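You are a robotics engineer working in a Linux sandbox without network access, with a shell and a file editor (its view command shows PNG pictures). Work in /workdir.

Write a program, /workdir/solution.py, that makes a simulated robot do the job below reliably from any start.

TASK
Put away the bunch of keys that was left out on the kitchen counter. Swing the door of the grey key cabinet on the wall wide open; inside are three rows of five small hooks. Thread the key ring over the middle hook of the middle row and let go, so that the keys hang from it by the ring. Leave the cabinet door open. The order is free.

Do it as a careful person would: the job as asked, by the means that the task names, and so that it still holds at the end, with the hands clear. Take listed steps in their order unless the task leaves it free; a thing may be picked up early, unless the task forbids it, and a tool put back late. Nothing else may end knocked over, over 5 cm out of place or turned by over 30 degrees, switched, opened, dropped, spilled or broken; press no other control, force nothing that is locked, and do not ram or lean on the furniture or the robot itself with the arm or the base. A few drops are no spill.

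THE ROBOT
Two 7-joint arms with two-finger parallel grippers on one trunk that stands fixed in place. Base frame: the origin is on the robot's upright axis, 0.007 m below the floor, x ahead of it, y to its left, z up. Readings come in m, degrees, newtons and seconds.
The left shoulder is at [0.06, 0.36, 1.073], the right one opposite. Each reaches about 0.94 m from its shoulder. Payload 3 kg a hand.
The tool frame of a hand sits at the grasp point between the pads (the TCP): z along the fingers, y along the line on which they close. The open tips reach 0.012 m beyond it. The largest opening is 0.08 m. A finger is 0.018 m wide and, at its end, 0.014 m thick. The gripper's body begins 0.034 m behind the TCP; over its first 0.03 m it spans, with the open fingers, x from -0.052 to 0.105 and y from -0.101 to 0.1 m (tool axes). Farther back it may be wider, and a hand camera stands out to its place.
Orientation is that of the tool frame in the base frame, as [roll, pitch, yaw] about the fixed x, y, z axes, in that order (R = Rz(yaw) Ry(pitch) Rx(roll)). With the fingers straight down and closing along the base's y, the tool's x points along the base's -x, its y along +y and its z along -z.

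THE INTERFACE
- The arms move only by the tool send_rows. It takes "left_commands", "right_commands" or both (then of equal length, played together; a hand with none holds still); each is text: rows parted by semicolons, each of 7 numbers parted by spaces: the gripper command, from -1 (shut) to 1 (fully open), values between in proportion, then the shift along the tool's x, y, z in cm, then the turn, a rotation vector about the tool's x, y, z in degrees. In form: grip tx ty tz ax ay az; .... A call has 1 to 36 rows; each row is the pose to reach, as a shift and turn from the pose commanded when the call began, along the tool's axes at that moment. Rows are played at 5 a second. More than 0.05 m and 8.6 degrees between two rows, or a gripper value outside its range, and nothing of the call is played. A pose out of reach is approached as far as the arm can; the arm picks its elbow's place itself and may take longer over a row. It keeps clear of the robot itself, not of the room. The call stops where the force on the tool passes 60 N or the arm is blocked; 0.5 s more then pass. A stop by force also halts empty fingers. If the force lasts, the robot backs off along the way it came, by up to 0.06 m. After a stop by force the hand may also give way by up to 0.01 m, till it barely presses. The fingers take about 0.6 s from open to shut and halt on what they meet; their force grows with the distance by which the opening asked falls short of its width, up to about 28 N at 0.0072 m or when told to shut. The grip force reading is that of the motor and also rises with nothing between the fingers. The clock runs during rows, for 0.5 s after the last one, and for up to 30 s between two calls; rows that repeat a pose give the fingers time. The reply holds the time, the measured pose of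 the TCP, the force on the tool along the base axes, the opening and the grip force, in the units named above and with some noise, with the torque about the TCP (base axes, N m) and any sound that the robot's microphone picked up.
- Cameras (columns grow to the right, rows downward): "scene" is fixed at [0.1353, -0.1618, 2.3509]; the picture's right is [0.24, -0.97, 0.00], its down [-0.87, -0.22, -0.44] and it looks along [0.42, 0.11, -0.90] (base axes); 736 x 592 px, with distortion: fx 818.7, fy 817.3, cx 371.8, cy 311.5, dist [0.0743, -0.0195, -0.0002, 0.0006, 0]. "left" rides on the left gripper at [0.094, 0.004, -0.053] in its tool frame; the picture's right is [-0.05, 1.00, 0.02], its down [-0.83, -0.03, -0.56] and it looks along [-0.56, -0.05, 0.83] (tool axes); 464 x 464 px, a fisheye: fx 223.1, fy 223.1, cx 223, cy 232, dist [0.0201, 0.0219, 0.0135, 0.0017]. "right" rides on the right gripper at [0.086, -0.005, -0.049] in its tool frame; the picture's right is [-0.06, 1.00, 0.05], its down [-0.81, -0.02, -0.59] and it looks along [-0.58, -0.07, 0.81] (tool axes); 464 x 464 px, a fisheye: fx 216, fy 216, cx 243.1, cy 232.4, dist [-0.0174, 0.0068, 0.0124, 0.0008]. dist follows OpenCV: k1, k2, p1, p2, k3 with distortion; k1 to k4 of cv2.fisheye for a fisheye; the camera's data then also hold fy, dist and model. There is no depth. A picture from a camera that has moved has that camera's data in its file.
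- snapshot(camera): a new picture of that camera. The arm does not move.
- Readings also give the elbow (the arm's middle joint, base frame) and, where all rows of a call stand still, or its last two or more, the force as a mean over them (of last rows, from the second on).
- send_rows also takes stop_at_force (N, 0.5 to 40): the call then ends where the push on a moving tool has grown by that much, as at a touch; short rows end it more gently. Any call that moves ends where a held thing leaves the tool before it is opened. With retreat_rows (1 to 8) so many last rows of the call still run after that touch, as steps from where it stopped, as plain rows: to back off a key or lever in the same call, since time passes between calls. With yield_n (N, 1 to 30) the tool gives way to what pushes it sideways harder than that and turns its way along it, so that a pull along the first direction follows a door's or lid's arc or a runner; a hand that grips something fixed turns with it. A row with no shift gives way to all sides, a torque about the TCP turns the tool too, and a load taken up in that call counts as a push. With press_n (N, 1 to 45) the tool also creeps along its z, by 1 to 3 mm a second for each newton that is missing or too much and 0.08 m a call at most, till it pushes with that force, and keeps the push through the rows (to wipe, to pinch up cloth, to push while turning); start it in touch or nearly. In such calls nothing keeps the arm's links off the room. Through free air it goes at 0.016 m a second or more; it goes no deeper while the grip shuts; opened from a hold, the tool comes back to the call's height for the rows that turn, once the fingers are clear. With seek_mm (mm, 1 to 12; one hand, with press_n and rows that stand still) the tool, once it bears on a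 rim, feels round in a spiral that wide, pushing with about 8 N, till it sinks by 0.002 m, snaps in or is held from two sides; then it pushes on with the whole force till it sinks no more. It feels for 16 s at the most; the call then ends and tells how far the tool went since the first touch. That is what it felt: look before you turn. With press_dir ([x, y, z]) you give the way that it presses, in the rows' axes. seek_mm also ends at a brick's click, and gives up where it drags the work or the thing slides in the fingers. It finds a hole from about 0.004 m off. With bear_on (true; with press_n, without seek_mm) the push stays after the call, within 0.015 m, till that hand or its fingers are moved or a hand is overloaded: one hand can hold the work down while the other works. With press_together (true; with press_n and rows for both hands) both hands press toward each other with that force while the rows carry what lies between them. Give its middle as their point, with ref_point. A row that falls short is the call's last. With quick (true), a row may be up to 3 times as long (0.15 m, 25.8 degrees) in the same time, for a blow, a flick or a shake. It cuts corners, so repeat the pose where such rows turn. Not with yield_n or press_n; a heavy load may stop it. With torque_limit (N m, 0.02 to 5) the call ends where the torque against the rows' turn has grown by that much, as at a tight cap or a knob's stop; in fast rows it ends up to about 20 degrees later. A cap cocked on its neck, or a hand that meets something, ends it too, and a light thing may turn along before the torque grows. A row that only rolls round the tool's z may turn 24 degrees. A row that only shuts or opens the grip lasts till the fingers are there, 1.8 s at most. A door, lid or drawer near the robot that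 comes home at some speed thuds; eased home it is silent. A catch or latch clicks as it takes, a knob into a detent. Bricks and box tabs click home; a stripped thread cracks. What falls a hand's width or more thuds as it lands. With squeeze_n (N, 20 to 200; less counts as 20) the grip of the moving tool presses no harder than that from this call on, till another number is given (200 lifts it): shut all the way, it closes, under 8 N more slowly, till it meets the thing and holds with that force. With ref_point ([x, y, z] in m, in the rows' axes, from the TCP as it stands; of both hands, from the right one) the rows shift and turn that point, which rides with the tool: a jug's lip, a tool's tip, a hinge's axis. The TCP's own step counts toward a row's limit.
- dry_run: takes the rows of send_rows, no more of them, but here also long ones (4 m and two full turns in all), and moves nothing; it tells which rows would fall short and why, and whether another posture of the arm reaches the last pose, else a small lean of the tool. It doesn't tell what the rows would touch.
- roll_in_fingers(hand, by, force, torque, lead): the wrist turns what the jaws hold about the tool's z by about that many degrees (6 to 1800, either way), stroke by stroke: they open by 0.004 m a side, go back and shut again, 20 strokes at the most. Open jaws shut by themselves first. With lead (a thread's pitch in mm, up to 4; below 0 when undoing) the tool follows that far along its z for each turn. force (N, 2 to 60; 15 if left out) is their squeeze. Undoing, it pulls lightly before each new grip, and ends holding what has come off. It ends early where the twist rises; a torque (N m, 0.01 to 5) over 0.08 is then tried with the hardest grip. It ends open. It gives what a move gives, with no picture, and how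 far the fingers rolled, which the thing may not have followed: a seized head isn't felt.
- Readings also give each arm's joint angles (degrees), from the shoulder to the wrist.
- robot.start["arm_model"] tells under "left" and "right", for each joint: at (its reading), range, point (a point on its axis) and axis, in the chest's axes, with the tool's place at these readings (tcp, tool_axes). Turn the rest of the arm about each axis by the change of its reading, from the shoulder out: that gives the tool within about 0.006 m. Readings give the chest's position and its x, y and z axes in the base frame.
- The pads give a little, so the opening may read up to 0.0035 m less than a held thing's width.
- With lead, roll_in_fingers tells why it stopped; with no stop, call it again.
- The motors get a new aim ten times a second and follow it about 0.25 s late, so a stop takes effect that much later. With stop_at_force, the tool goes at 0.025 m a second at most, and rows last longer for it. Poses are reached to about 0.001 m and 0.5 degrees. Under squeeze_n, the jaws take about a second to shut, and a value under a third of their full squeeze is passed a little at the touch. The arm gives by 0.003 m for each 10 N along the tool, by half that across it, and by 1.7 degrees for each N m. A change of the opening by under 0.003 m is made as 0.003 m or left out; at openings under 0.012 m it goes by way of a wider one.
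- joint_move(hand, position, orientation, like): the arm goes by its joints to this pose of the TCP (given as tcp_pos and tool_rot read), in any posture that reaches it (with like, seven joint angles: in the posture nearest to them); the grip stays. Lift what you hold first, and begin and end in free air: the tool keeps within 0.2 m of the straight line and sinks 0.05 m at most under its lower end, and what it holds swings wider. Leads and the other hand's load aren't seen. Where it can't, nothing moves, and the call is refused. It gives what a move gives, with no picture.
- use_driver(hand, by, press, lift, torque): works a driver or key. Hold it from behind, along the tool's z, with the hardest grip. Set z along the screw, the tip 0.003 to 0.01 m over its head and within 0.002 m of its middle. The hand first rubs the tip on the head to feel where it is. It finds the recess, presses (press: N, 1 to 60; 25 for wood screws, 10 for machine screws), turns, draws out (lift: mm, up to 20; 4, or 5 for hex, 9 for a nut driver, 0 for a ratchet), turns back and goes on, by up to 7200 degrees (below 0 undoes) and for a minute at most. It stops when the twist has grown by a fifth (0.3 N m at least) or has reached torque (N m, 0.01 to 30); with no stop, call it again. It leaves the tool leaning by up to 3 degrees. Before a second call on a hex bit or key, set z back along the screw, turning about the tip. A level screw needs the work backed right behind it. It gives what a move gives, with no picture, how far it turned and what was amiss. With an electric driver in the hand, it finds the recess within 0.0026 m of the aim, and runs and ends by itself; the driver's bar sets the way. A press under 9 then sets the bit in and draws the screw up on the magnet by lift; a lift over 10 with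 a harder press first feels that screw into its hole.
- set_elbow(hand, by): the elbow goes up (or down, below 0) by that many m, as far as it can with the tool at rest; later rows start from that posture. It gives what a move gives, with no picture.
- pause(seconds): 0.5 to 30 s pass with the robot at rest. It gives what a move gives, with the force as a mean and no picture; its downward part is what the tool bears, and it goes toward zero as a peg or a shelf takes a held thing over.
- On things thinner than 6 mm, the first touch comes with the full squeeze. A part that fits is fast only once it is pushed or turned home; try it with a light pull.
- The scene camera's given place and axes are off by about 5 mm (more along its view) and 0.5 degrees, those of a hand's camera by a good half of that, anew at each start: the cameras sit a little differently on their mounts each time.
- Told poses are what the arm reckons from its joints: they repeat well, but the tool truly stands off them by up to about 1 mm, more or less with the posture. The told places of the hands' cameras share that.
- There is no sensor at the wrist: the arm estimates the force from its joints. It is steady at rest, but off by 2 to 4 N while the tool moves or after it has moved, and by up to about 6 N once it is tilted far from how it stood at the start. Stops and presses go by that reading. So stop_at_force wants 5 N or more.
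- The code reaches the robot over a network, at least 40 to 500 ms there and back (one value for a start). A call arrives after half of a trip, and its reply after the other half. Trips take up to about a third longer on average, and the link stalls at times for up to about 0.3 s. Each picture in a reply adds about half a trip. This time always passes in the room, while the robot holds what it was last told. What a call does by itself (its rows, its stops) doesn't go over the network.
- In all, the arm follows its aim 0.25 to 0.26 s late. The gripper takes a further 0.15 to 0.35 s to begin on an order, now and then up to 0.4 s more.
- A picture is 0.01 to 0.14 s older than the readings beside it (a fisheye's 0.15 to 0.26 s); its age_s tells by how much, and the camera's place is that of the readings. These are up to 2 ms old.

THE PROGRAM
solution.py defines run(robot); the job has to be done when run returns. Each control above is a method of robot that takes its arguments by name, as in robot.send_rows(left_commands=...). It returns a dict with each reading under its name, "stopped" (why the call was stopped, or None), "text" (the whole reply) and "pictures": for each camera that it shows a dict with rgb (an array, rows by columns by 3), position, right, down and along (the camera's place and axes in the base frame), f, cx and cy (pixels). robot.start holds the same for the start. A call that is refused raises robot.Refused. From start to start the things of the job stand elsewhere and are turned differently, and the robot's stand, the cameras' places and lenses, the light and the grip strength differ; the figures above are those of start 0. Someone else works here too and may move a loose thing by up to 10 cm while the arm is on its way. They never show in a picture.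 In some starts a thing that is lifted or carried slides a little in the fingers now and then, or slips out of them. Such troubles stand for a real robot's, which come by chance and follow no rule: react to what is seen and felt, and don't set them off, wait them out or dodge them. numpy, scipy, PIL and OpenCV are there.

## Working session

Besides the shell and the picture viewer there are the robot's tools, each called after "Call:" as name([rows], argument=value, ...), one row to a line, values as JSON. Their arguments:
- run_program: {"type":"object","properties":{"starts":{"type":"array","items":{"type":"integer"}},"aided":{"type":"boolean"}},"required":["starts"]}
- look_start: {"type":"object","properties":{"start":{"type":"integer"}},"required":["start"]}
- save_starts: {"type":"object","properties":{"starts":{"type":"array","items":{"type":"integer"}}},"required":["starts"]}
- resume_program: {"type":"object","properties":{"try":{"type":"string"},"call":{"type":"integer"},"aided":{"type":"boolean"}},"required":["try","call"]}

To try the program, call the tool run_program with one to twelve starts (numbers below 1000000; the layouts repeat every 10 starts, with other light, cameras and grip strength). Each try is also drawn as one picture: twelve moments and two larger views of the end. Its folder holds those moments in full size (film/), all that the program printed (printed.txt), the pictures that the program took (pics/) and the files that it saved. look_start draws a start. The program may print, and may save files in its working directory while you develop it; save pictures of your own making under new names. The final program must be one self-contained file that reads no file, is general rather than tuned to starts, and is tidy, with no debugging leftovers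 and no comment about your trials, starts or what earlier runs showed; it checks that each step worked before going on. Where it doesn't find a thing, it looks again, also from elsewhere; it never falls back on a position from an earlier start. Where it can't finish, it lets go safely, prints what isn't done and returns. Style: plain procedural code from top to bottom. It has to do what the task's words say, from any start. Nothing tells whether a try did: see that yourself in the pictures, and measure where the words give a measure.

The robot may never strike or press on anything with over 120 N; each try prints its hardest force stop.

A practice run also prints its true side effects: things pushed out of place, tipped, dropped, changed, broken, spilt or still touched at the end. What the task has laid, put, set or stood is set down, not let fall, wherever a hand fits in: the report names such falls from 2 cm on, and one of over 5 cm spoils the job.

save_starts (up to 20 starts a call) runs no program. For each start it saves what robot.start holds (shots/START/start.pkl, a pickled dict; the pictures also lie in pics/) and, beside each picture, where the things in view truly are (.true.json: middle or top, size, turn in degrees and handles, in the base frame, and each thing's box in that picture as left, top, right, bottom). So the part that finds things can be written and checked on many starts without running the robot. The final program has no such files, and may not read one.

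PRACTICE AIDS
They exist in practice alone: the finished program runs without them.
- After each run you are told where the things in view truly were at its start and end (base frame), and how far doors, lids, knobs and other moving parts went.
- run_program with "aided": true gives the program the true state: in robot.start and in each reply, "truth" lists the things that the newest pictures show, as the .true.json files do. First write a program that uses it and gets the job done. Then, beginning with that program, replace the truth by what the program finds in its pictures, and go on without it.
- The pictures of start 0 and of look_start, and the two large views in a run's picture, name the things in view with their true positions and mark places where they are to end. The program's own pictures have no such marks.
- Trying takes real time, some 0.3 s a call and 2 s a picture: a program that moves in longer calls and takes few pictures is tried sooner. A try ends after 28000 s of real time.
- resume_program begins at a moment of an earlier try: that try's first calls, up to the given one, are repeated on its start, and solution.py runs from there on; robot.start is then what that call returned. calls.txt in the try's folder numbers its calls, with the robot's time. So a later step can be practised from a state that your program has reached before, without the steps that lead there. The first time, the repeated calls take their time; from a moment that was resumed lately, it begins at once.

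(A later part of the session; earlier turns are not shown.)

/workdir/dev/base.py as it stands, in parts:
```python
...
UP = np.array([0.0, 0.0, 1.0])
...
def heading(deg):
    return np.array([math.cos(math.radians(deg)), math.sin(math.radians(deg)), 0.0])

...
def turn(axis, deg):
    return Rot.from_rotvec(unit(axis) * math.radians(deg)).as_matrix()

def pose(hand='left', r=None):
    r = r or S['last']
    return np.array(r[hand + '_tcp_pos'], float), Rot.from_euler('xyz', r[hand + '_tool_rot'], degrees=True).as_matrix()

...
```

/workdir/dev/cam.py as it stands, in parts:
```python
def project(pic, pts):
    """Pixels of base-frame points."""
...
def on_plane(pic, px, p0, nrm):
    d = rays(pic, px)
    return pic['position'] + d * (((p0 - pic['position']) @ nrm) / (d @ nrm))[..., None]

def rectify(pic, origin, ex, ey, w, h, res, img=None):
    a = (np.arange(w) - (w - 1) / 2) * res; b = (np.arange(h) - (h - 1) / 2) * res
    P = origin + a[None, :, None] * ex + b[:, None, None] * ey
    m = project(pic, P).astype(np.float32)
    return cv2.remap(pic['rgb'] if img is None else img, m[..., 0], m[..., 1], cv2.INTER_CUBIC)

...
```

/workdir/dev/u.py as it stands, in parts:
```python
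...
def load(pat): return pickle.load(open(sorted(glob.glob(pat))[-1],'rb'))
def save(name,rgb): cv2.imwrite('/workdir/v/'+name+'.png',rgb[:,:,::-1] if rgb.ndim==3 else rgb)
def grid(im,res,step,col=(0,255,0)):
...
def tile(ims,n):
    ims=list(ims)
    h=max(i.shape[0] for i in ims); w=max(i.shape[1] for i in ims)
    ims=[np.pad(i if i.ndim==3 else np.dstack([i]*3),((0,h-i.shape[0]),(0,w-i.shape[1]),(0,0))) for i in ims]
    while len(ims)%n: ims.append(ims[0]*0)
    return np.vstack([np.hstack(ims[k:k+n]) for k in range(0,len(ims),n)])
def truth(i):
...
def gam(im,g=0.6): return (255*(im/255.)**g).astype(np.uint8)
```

Call:
run_program(starts=[11,2,8,5], aided=true)

```text
start 11: the program ran to its end; ended at 119 s after 67 calls; force stops 0; side effects: none; picture: runs/006_start11/film.png
truly, at the start (base frame, m): key cabinet door middle [0.707, -0.155, 1.297], turned to 0.0 degrees (shut 0.0, open 105.0); bunch of keys middle [0.669, 0.251, 0.935], turned 150.0 degrees
truly, at the end (base frame, m): key cabinet door middle [0.718, 0.075, 1.297], turned to 100.2 degrees (shut 0.0, open 105.0); bunch of keys middle [0.669, 0.251, 0.935], turned 150.0 degrees; middle third key hook top [0.742, -0.189, 1.306], turned -136.0 degrees
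truly, parts that move: key cabinet door turns from 0 (shut) to 105 (open) degrees: 0 at the start, 0 to 100.2 on the way, 100.2 at the end; microwave door turns from 0 (shut) to 100 (open) degrees: 0 at the start, 0 to 0 on the way, 0 at the end; coffee machine switch turns from -7 (shut) to 7 (open) degrees: -7 at the start, -7 to -7 on the way, -7 at the end; microwave time dial turns from 0 (shut) to 330 (open) degrees: -0 at the start, -0 to -0 on the way, -0 at the end; microwave turntable turns from 0 (shut) to 90 (open) degrees: 0 at the start, 0 to 0 on the way, 0 at the end; microwave stop button slides from 0 (shut) to 2 (open) mm: -0 at the start, -0 to -0 on the way, -0 at the end; microwave start button slides from 0 (shut) to 2 (open) mm: -0 at the start, -0 to -0 on the way, -0 at the end; coffee machine lid turns from 0 (shut) to 100 (open) degrees: -0 at the start, -0 to -0 on the way, -0 at the end
knob t 65.6 stop None p [0.6114, -0.2043, 1.262] rot [-179.6, 54.9, 135.1] F [-2.4, 2.2, 1.8] open 0.0797 0.1 q [44.5, 18.5, 1.2, 89.2, -1.4, 17.4, 1.5]
knobshut t 68.7 stop None p [0.6109, -0.2035, 1.2615] rot [179.5, 55.0, 134.4] F [-0.5, 0.9, 2.6] open 0.0344 23.3 q [44.8, 18.2, 0.9, 89.6, -2.1, 17.2, 1.8]
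pull t 73.5 stop None p [0.5594, 0.0042, 1.2619] rot [179.9, 55.3, 84.3] F [-0.4, 0.6, 0.2] open 0.0344 23.9 q [13.0, -2.0, 9.5, 105.5, 58.0, 68.6, -92.0]
push t 91.9 stop None p [0.6288, 0.026, 1.2969] rot [-179.9, 60.0, 134.8] F [-1.8, 0.6, 2.6] open 0.08 0.1 q [-24.5, -9.0, 53.1, 112.5, 57.4, 21.9, -57.6]
h3 t 102.3 stop None p [0.7, -0.1759, 1.2894] rot [179.2, 85.2, 133.7] F [-4.2, 1.5, 3.5] open 0.08 0.1 q [32.6, 33.6, 1.3, 76.7, -38.5, -19.1, 35.1]
h4 t 104.6 stop None p [0.7178, -0.1941, 1.2488] rot [177.8, 85.1, 132.8] F [-3.7, 1.5, 2.8] open 0.08 0.1 q [36.1, 40.7, -2.7, 71.2, -33.4, -20.4, 32.5]
h6 t 113.2 stop None p [0.7461, -0.1659, 1.3579] rot [178.3, 84.8, 133.1] F [-3.6, 1.3, 3.5] open 0.08 0.1 q [9.5, 47.5, 45.9, 56.1, -53.2, 2.5, 21.1]

start 2: the program ran to its end; ended at 92 s after 67 calls; force stops 0; side effects: none; picture: runs/006_start2/film.png
truly, at the start (base frame, m): key cabinet door middle [0.714, -0.059, 1.301], turned to 14.3 degrees (shut 0.0, open 105.0); bunch of keys middle [0.737, 0.274, 0.938], turned -38.0 degrees; middle third key hook top [0.775, -0.119, 1.31], turned -133.0 degrees
truly, at the end (base frame, m): key cabinet door middle [0.742, 0.144, 1.301], turned to 100.5 degrees (shut 0.0, open 105.0); bunch of keys middle [0.737, 0.274, 0.938], turned -38.0 degrees; middle third key hook top [0.775, -0.119, 1.31], turned -133.0 degrees
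truly, parts that move: key cabinet door turns from 0 (shut) to 105 (open) degrees: 14.3 at the start, 14.3 to 100.5 on the way, 100.5 at the end; microwave door turns from 0 (shut) to 100 (open) degrees: 0 at the start, 0 to 0 on the way, 0 at the end; microwave time dial turns from 0 (shut) to 330 (open) degrees: -0 at the start, -0 to -0 on the way, -0 at the end; microwave stop button slides from 0 (shut) to 2 (open) mm: -0 at the start, -0 to -0 on the way, -0 at the end; coffee machine switch turns from -7 (shut) to 7 (open) degrees: -7 at the start, -7 to -7 on the way, -7 at the end; microwave turntable turns from 0 (shut) to 90 (open) degrees: 0 at the start, 0 to 0 on the way, 0 at the end; microwave start button slides from 0 (shut) to 2 (open) mm: -0 at the start, -0 to -0 on the way, -0 at the end
knob t 50.4 stop None p [0.6097, -0.087, 1.2655] rot [-179.8, 54.8, 122.5] F [-3.3, -0.6, 0.6] open 0.0796 0.0 q [27.7, 4.2, 11.7, 104.5, 39.5, 22.9, -48.6]
knobshut t 52.0 stop None p [0.6097, -0.0875, 1.2653] rot [179.7, 55.2, 122.5] F [-1.2, -3.6, -0.3] open 0.0343 42.5 q [27.8, 4.2, 11.8, 104.8, 39.7, 22.0, -48.7]
pull t 56.6 stop None p [0.5856, 0.0677, 1.2649] rot [-179.9, 55.3, 86.3] F [-1.6, -2.7, 6.1] open 0.0343 43.1 q [16.1, -1.9, -1.0, 104.5, 57.2, 73.7, -94.2]
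push t 72.7 stop None p [0.6534, 0.092, 1.2999] rot [-179.5, 59.9, 137.5] F [-2.9, 0.2, -0.1] open 0.08 0.0 q [-16.2, -8.7, 38.4, 113.1, 57.8, 25.1, -61.1]
h3 t 80.3 stop None p [0.7358, -0.1032, 1.2959] rot [178.7, 85.1, 135.6] F [-5.2, 0.9, -0.5] open 0.08 0.0 q [7.0, 32.6, 33.2, 85.7, -17.9, -17.7, -0.8]
h4 t 82.0 stop None p [0.7538, -0.1208, 1.2563] rot [178.8, 85.0, 135.7] F [-3.6, -1.3, -0.9] open 0.08 0.1 q [11.7, 39.0, 29.8, 80.5, -16.9, -19.2, -3.0]
h6 t 88.3 stop None p [0.7826, -0.0921, 1.3656] rot [-179.5, 84.8, 137.3] F [-5.0, 1.4, -0.6] open 0.08 0.1 q [2.5, 42.3, 45.7, 64.8, -27.2, -1.2, -1.8]

start 8: the program crashed; ended at 18 s after 14 calls; force stops 1, the hardest at 60 N; side effects: none; picture: runs/006_start8/film.png
truly, at the start (base frame, m): key cabinet door middle [0.627, 0.384, 1.307], turned to 18.4 degrees (shut 0.0, open 105.0); bunch of keys middle [0.534, 0.64, 0.945], turned -174.0 degrees; middle third key hook top [0.722, 0.376, 1.316], turned -92.0 degrees
truly, at the end (base frame, m): key cabinet door middle [0.627, 0.384, 1.307], turned to 18.4 degrees (shut 0.0, open 105.0); bunch of keys middle [0.534, 0.64, 0.945], turned -174.0 degrees; middle third key hook top [0.722, 0.376, 1.316], turned -92.0 degrees; blank pine plaque middle [0.533, 0.637, 0.937], turned 9.0 degrees; blank pine plaque middle [0.533, 0.637, 0.929], turned 8.0 degrees; blank pine plaque middle [0.533, 0.637, 0.921], turned -172.0 degrees; microwave stop button middle [0.652, 0.758, 0.967], slid to -0.0 (shut 0.0, open 0.002); microwave start button middle [0.696, 0.756, 0.967], slid to -0.0 (shut 0.0, open 0.002); microwave door middle [0.431, 0.784, 1.068], turned to -0.0 degrees (shut 0.0, open 100.0); microwave turntable middle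 [0.447, 0.964, 0.966], turned to 0.0 degrees (shut 0.0, open 90.0); teaspoon middle [0.204, 0.632, 0.925], turned -150.0 degrees
truly, parts that move: key cabinet door turns from 0 (shut) to 105 (open) degrees: 18.4 at the start, 18.4 to 18.4 on the way, 18.4 at the end; microwave door turns from 0 (shut) to 100 (open) degrees: 0 at the start, 0 to 0 on the way, -0 at the end; microwave time dial turns from 0 (shut) to 330 (open) degrees: -0 at the start, -0 to -0 on the way, -0 at the end; microwave stop button slides from 0 (shut) to 2 (open) mm: -0 at the start, -0 to -0 on the way, -0 at the end; microwave start button slides from 0 (shut) to 2 (open) mm: -0 at the start, -0 to -0 on the way, -0 at the end; microwave turntable turns from 0 (shut) to 90 (open) degrees: 0 at the start, 0 to 0 on the way, 0 at the end
STOP t 18.3 stop stopped in row 3 (left hand): the force on the tool passed its limit at 60 N (the readings p [0.5721, 0.6278, 0.9985] rot [179.4, -12.0, -148.6] F [0.0, 0.2, -1.4] open 0.08 0.1 q [-6.0, 17.3, -23.7, 106.2, 7.1, 70.2, -1.3]
Traceback (most recent call last):
  File "solution.py", line 105, in run
    aim(k + u * 0.01, facing(turn(UP, yaw) @ -n, pitch), dist); snap('left', 'k%d' % (i + 1))
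    ~~~^^^^^^^^^^^^^^^^^^^^^^^^^^^^^^^^^^^^^^^^^^^^^^^^^^^^^^^
  File "solution.py", line 99, in aim
    return move(p, R, hold=1, step=0.025, ang=6)
  File "solution.py", line 64, in move
    return path([(np.asarray(p, float), R)], **kw)
  File "solution.py", line 58, in path
    if 'stop_at_force' not in kw: show('STOP', hand); raise RuntimeError(r['stopped'])
                                                      ^^^^^^^^^^^^^^^^^^^^^^^^^^^^^^^^
RuntimeError: stopped in row 3 (left hand): the force on the tool passed its limit at 60 N (the readings are from after the stop); the commanded pose is now the measured one

start 5: the program ran to its end; ended at 110 s after 67 calls; force stops 0; side effects: none; picture: runs/006_start5/film.png
truly, at the start (base frame, m): key cabinet door middle [0.683, -0.109, 1.306], turned to 15.3 degrees (shut 0.0, open 105.0); bunch of keys middle [0.724, 0.248, 0.944], turned -34.0 degrees; middle third key hook top [0.739, -0.176, 1.315], turned -139.0 degrees
truly, at the end (base frame, m): key cabinet door middle [0.731, 0.089, 1.306], turned to 100.5 degrees (shut 0.0, open 105.0); bunch of keys middle [0.724, 0.248, 0.944], turned -34.0 degrees; middle third key hook top [0.739, -0.176, 1.315], turned -139.0 degrees
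truly, parts that move: key cabinet door turns from 0 (shut) to 105 (open) degrees: 15.3 at the start, 15.3 to 100.5 on the way, 100.5 at the end; microwave door turns from 0 (shut) to 100 (open) degrees: 0 at the start, 0 to 0 on the way, 0 at the end; microwave time dial turns from 0 (shut) to 330 (open) degrees: -0 at the start, -0 to -0 on the way, -0 at the end; coffee machine switch turns from -7 (shut) to 7 (open) degrees: -7 at the start, -7 to -7 on the way, -7 at the end; microwave stop button slides from 0 (shut) to 2 (open) mm: -0 at the start, -0 to -0 on the way, -0 at the end; microwave turntable turns from 0 (shut) to 90 (open) degrees: 0 at the start, 0 to 0 on the way, 0 at the end; microwave start button slides from 0 (shut) to 2 (open) mm: -0 at the start, -0 to -0 on the way, -0 at the end
knob t 60.5 stop None p [0.5756, -0.1256, 1.2698] rot [180.0, 54.8, 116.6] F [0.7, 1.9, -0.5] open 0.0799 0.1 q [38.2, 4.1, 4.7, 103.6, 41.6, 25.1, -51.2]
knobshut t 63.3 stop None p [0.5752, -0.1259, 1.2702] rot [179.9, 55.3, 115.9] F [-5.9, 3.3, -0.7] open 0.0343 54.3 q [38.0, 4.1, 4.9, 103.5, 43.2, 25.3, -53.1]
pull t 68.1 stop None p [0.5673, 0.0262, 1.27] rot [-179.8, 55.1, 81.3] F [0.0, -1.6, 2.1] open 0.0343 54.7 q [26.1, -0.4, -6.9, 102.0, 56.6, 75.0, -93.6]
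push t 85.9 stop None p [0.637, 0.0445, 1.3061] rot [179.7, 60.2, 131.4] F [2.2, 0.2, -0.9] open 0.0799 0.2 q [-6.3, -7.0, 33.2, 111.5, 55.6, 25.0, -60.7]
h3 t 95.4 stop None p [0.6994, -0.1581, 1.2983] rot [-179.2, 85.1, 132.5] F [2.0, 1.7, -2.1] open 0.0799 0.1 q [8.4, 34.6, 40.4, 85.0, -9.5, -16.5, -12.8]
h4 t 97.6 stop None p [0.7166, -0.1776, 1.2585] rot [-179.2, 85.0, 132.4] F [3.3, 2.7, -1.5] open 0.0799 0.0 q [13.1, 41.2, 37.4, 79.5, -9.7, -17.8, -14.6]
h6 t 105.4 stop None p [0.7462, -0.1502, 1.3679] rot [-179.0, 85.0, 132.6] F [1.3, 1.5, -1.8] open 0.0799 0.0 q [8.8, 42.0, 44.9, 64.3, -16.2, -1.1, -12.1]
```

```bash
cd /workdir; cat >> dev/u.py <<'EOF'
from scipy.optimize import least_squares
def corrected(d, x):
    pic=dict(d['pic']); p,R=pose(d['cam'],d['read'])
    Q=Rot.from_rotvec(R@x[3:6]).as_matrix()
    pic['position']=pic['position']+R@x[:3]
    for k in ('right','down','along'): pic[k]=Q@pic[k]
    if len(x)>6:
        pic['f']=pic['f']*(1+x[6]); pic['fy']=pic['fy']*(1+x[6]); pic['cx']+=x[7]*100; pic['cy']+=x[8]*100
    return pic
EOF
cat > dev/ba.py <<'EOF'
exec(open('/workdir/dev/u.py').read())
import itertools
out={}
for run,s in (('006',11),('005',11),('006',2),('005',2),('006',5),('006',8),('005',8)):
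    T=truth(s); D=[pickle.load(open(f,'rb')) for f in sorted(glob.glob(f'runs/{run}_start{s}/snap*_k*.pkl'))]
    o=np.array(T['keys']['centre'])-UP*0.0275; res=0.0008; w,h=260,500
    sift=cv2.SIFT_create(contrastThreshold=0.02); F=[]
    for d in D:
        im=cv2.cvtColor(gam(rectify(d['pic'],o,T['u'],T['n'],w,h,res)),cv2.COLOR_RGB2GRAY)
        kp,de=sift.detectAndCompute(im,None); xy=np.array([k.pt for k in kp])
        P=o+((xy[:,0]-(w-1)/2)*res)[:,None]*T['u']+((xy[:,1]-(h-1)/2)*res)[:,None]*T['n']
        F.append((xy,de,project(d['pic'],P)))
    M=[]
    for i,j in itertools.combinations(range(len(D)),2):
        m=[a for a,b in cv2.BFMatcher().knnMatch(F[i][1],F[j][1],k=2) if a.distance<.7*b.distance and np.linalg.norm(F[i][0][a.queryIdx]-F[j][0][a.trainIdx])<15]
        if len(m)>5: M.append((i,j,F[i][2][[a.queryIdx for a in m]],F[j][2][[a.trainIdx for a in m]]))
    def resid(x):
        P=[corrected(d,x[1:]) for d in D]
        return np.concatenate([(on_plane(P[i],a,o+UP*x[0],UP)-on_plane(P[j],b,o+UP*x[0],UP))[:,:2].ravel() for i,j,a,b in M])*1000
    for n in (7,10):
        r=least_squares(resid,np.zeros(n),loss='soft_l1',f_scale=0.3,x_scale=1e-3)
        print(run,s,len(D),len(r.fun)//2,'med before %.2f after %.2f'%(np.median(abs(resid(np.zeros(7)))),np.median(abs(r.fun))),'z',round((o[2]+r.x[0]-T['piv'][2])*1000,1),'t',r.x[1:4]*1000,'rot',np.degrees(r.x[4:7]),r.x[7:]*100)
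        if n==7 and run=='006': out[s]=r.x[1:]
    print('   mount spread', np.std([pose('left',d['read'])[1].T@(d['pic']['position']-pose('left',d['read'])[0]) for d in D],0)*1000)
pickle.dump(out,open('dev/cal.pkl','wb'))
EOF
python3 dev/ba.py
```

```text
006 11 9 12196 med before 1.05 after 0.21 z -390.7 t [-1.2623 -3.5102  0.7626] rot [-0.2198 -0.1567 -0.1278] []
006 11 9 12196 med before 1.05 after 0.21 z -390.7 t [-0.9365 -3.6947  0.6825] rot [ 0.009   0.1412 -0.0297] [ 0.3339 -1.1562 -1.1956]
   mount spread [0.142  0.2296 0.082 ]
005 11 5 4324 med before 1.21 after 0.25 z -391.0 t [-1.6932 -3.8713  0.5854] rot [-0.2169 -0.0403 -0.2856] []
005 11 5 4324 med before 1.21 after 0.24 z -390.9 t [-1.1089 -4.2419  0.2158] rot [ 0.0806  0.451  -0.3386] [ 0.4117 -1.2804 -2.0698]
   mount spread [0.184  0.147  0.1328]
006 2 9 9811 med before 0.81 after 0.24 z -389.9 t [-0.81    1.6232  2.433 ] rot [0.2038 0.1432 0.3446] []
006 2 9 9811 med before 0.81 after 0.24 z -389.9 t [-0.6807  1.6787  2.1479] rot [0.027  0.0254 0.2231] [0.2214 0.9025 0.4799]
   mount spread [0.2311 0.1818 0.2557]
005 2 4 2265 med before 0.66 after 0.19 z -388.1 t [ 0.1261  1.2478 -0.46  ] rot [ 0.2067  0.0473 -0.1003] []
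005 2 4 2265 med before 0.66 after 0.18 z -388.2 t [ 0.3095  1.3787 -0.6803] rot [-0.0509  0.0373 -0.2964] [ 0.1844  1.3694 -0.0129]
   mount spread [0.1315 0.2049 0.2568]
006 5 9 9558 med before 0.36 after 0.32 z -390.4 t [0.2678 0.2356 1.5745] rot [-0.0734 -0.1757  0.2361] []
006 5 9 9558 med before 0.36 after 0.32 z -390.4 t [0.4312 0.1152 1.539 ] rot [ 0.0753 -0.0242  0.2996] [ 0.0943 -0.7789 -0.6868]
   mount spread [0.3308 0.3204 0.33  ]
006 8 5 4078 med before 1.78 after 0.33 z -392.8 t [-1.787  -0.5031  9.5044] rot [-0.033   0.2755  0.3479] []
006 8 5 4078 med before 1.78 after 0.33 z -392.8 t [-2.0602 -0.0924  8.4611] rot [-0.8546 -0.6941  0.0502] [0.4441 3.7628 4.0615]
   mount spread [0.134  0.0762 0.1895]
005 8 4 2432 med before 2.10 after 0.22 z -390.9 t [ 0.5837 -1.092   7.9788] rot [-0.0347 -0.2834 -0.1663] []
005 8 4 2432 med before 2.10 after 0.19 z -390.1 t [ 1.9031 -1.7777  5.9348] rot [ 0.3717  0.0051 -0.0249] [ 1.2403 -2.3352 -1.4853]
   mount spread [0.1132 0.1923 0.1713]
```

```bash
cd /workdir; cat > /tmp/a.py <<'EOF'
exec(open('/workdir/dev/u.py').read())
cal=pickle.load(open('dev/cal.pkl','rb'))
ims=[]
for s,t in ((11,'d3'),(11,'f1'),(2,'k1'),(2,'f3'),(5,'k1'),(5,'f2')):
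    d=load(f'runs/006_start{s}/snap*_{t}.pkl'); pic=corrected(d,cal[s]); p,R=pose('left',d['read']); w=d['read']['left_opening']/2
    c=project(pic,p).astype(int); x0,y0=c[0]-140,c[1]-40; Z=3.6
    im=cv2.resize(gam(pic['rgb'][y0:y0+110,x0:x0+280]),None,fx=Z,fy=Z,interpolation=cv2.INTER_CUBIC)
    for sg in (1,-1):
        for q in [(x,sg*(w+y),z) for x in (-.009,.009) for y in (0,.014) for z in (.012,-.012)]:
            px=(project(pic,p+R@np.array(q))-[x0,y0]+.5)*Z-.5
            cv2.circle(im,tuple(np.int32(px)),1,(255,0,0) if q[0]>0 else (0,255,0),-1)
    ims.append(im)
save('a',tile(ims,2))
EOF
python3 /tmp/a.py
```

```text
(no output)
```

View /workdir/v/a.png

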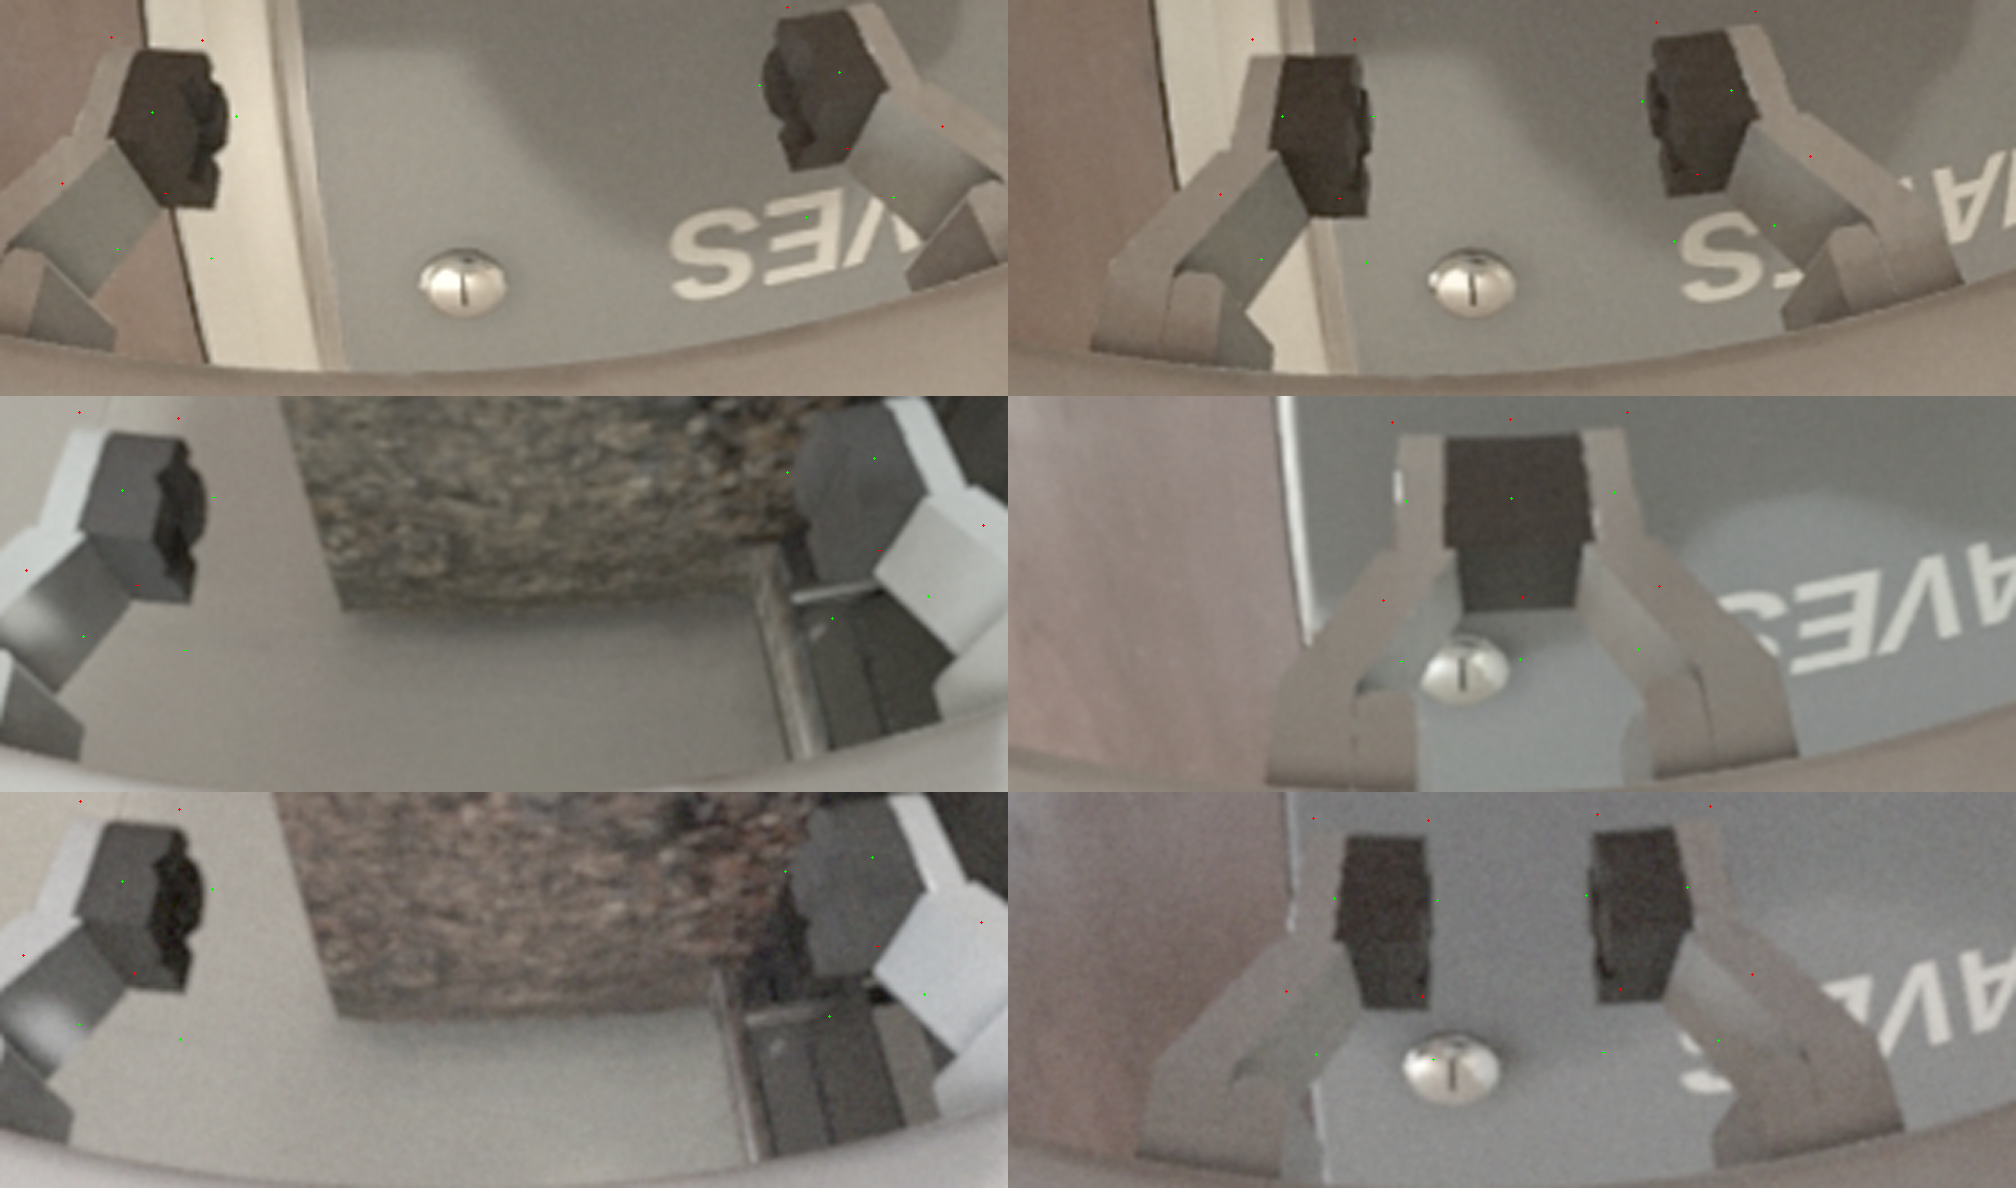

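```bash
cd /workdir; cat > /tmp/a.py <<'EOF'
exec(open('/workdir/dev/u.py').read())
cal=pickle.load(open('dev/cal.pkl','rb'))
ims=[]
for s,t in ((11,'k5'),(2,'k5'),(5,'k5'),(11,'k8')):
    T=truth(s); k=T['keys']
    d=load(f'runs/006_start{s}/snap*_{t}.pkl'); pic=corrected(d,cal[s])
    ex=heading(k['yaw']); print((pic['position']-k['centre'])@np.array([ex,np.cross(UP,ex),UP]).T)
    ims.append(grid(gam(rectify(pic,np.array(k['centre']),ex,-np.cross(UP,ex),850,750,0.0001)),0.0001,0.005))
save('a',tile(ims,2))
ims=[]
for s,t,half,res,c in ((11,'d1',400,0.0005,(0.15,0)),(11,'d2',400,0.0003,(0.17,0.03)),(2,'look',400,0.0012,None),(11,'look',400,0.0012,None)):
    T=truth(s); d=load(f'runs/006_start{s}/snap*_{t}.pkl'); pic=corrected(d,cal[s]); e=turn(UP,-T['now'])@T['u']
    if c: ims.append(grid(gam(rectify(pic,T['piv']+e*c[0]+UP*c[1],e,-UP,2*half,2*half,res)),res,0.02))
    else: ims.append(grid(gam(rectify(pic,T['piv']-T['n']*.091,T['u'],-UP,2*half,2*half,res)),res,0.05))
save('b',tile(ims,2))
EOF
python3 /tmp/a.py
```

```text
[0.0151 0.0166 0.1186]
[-0.0142 -0.011   0.1177]
[-0.0128 -0.0136  0.1158]
[ 0.112  -0.0061  0.0846]
```

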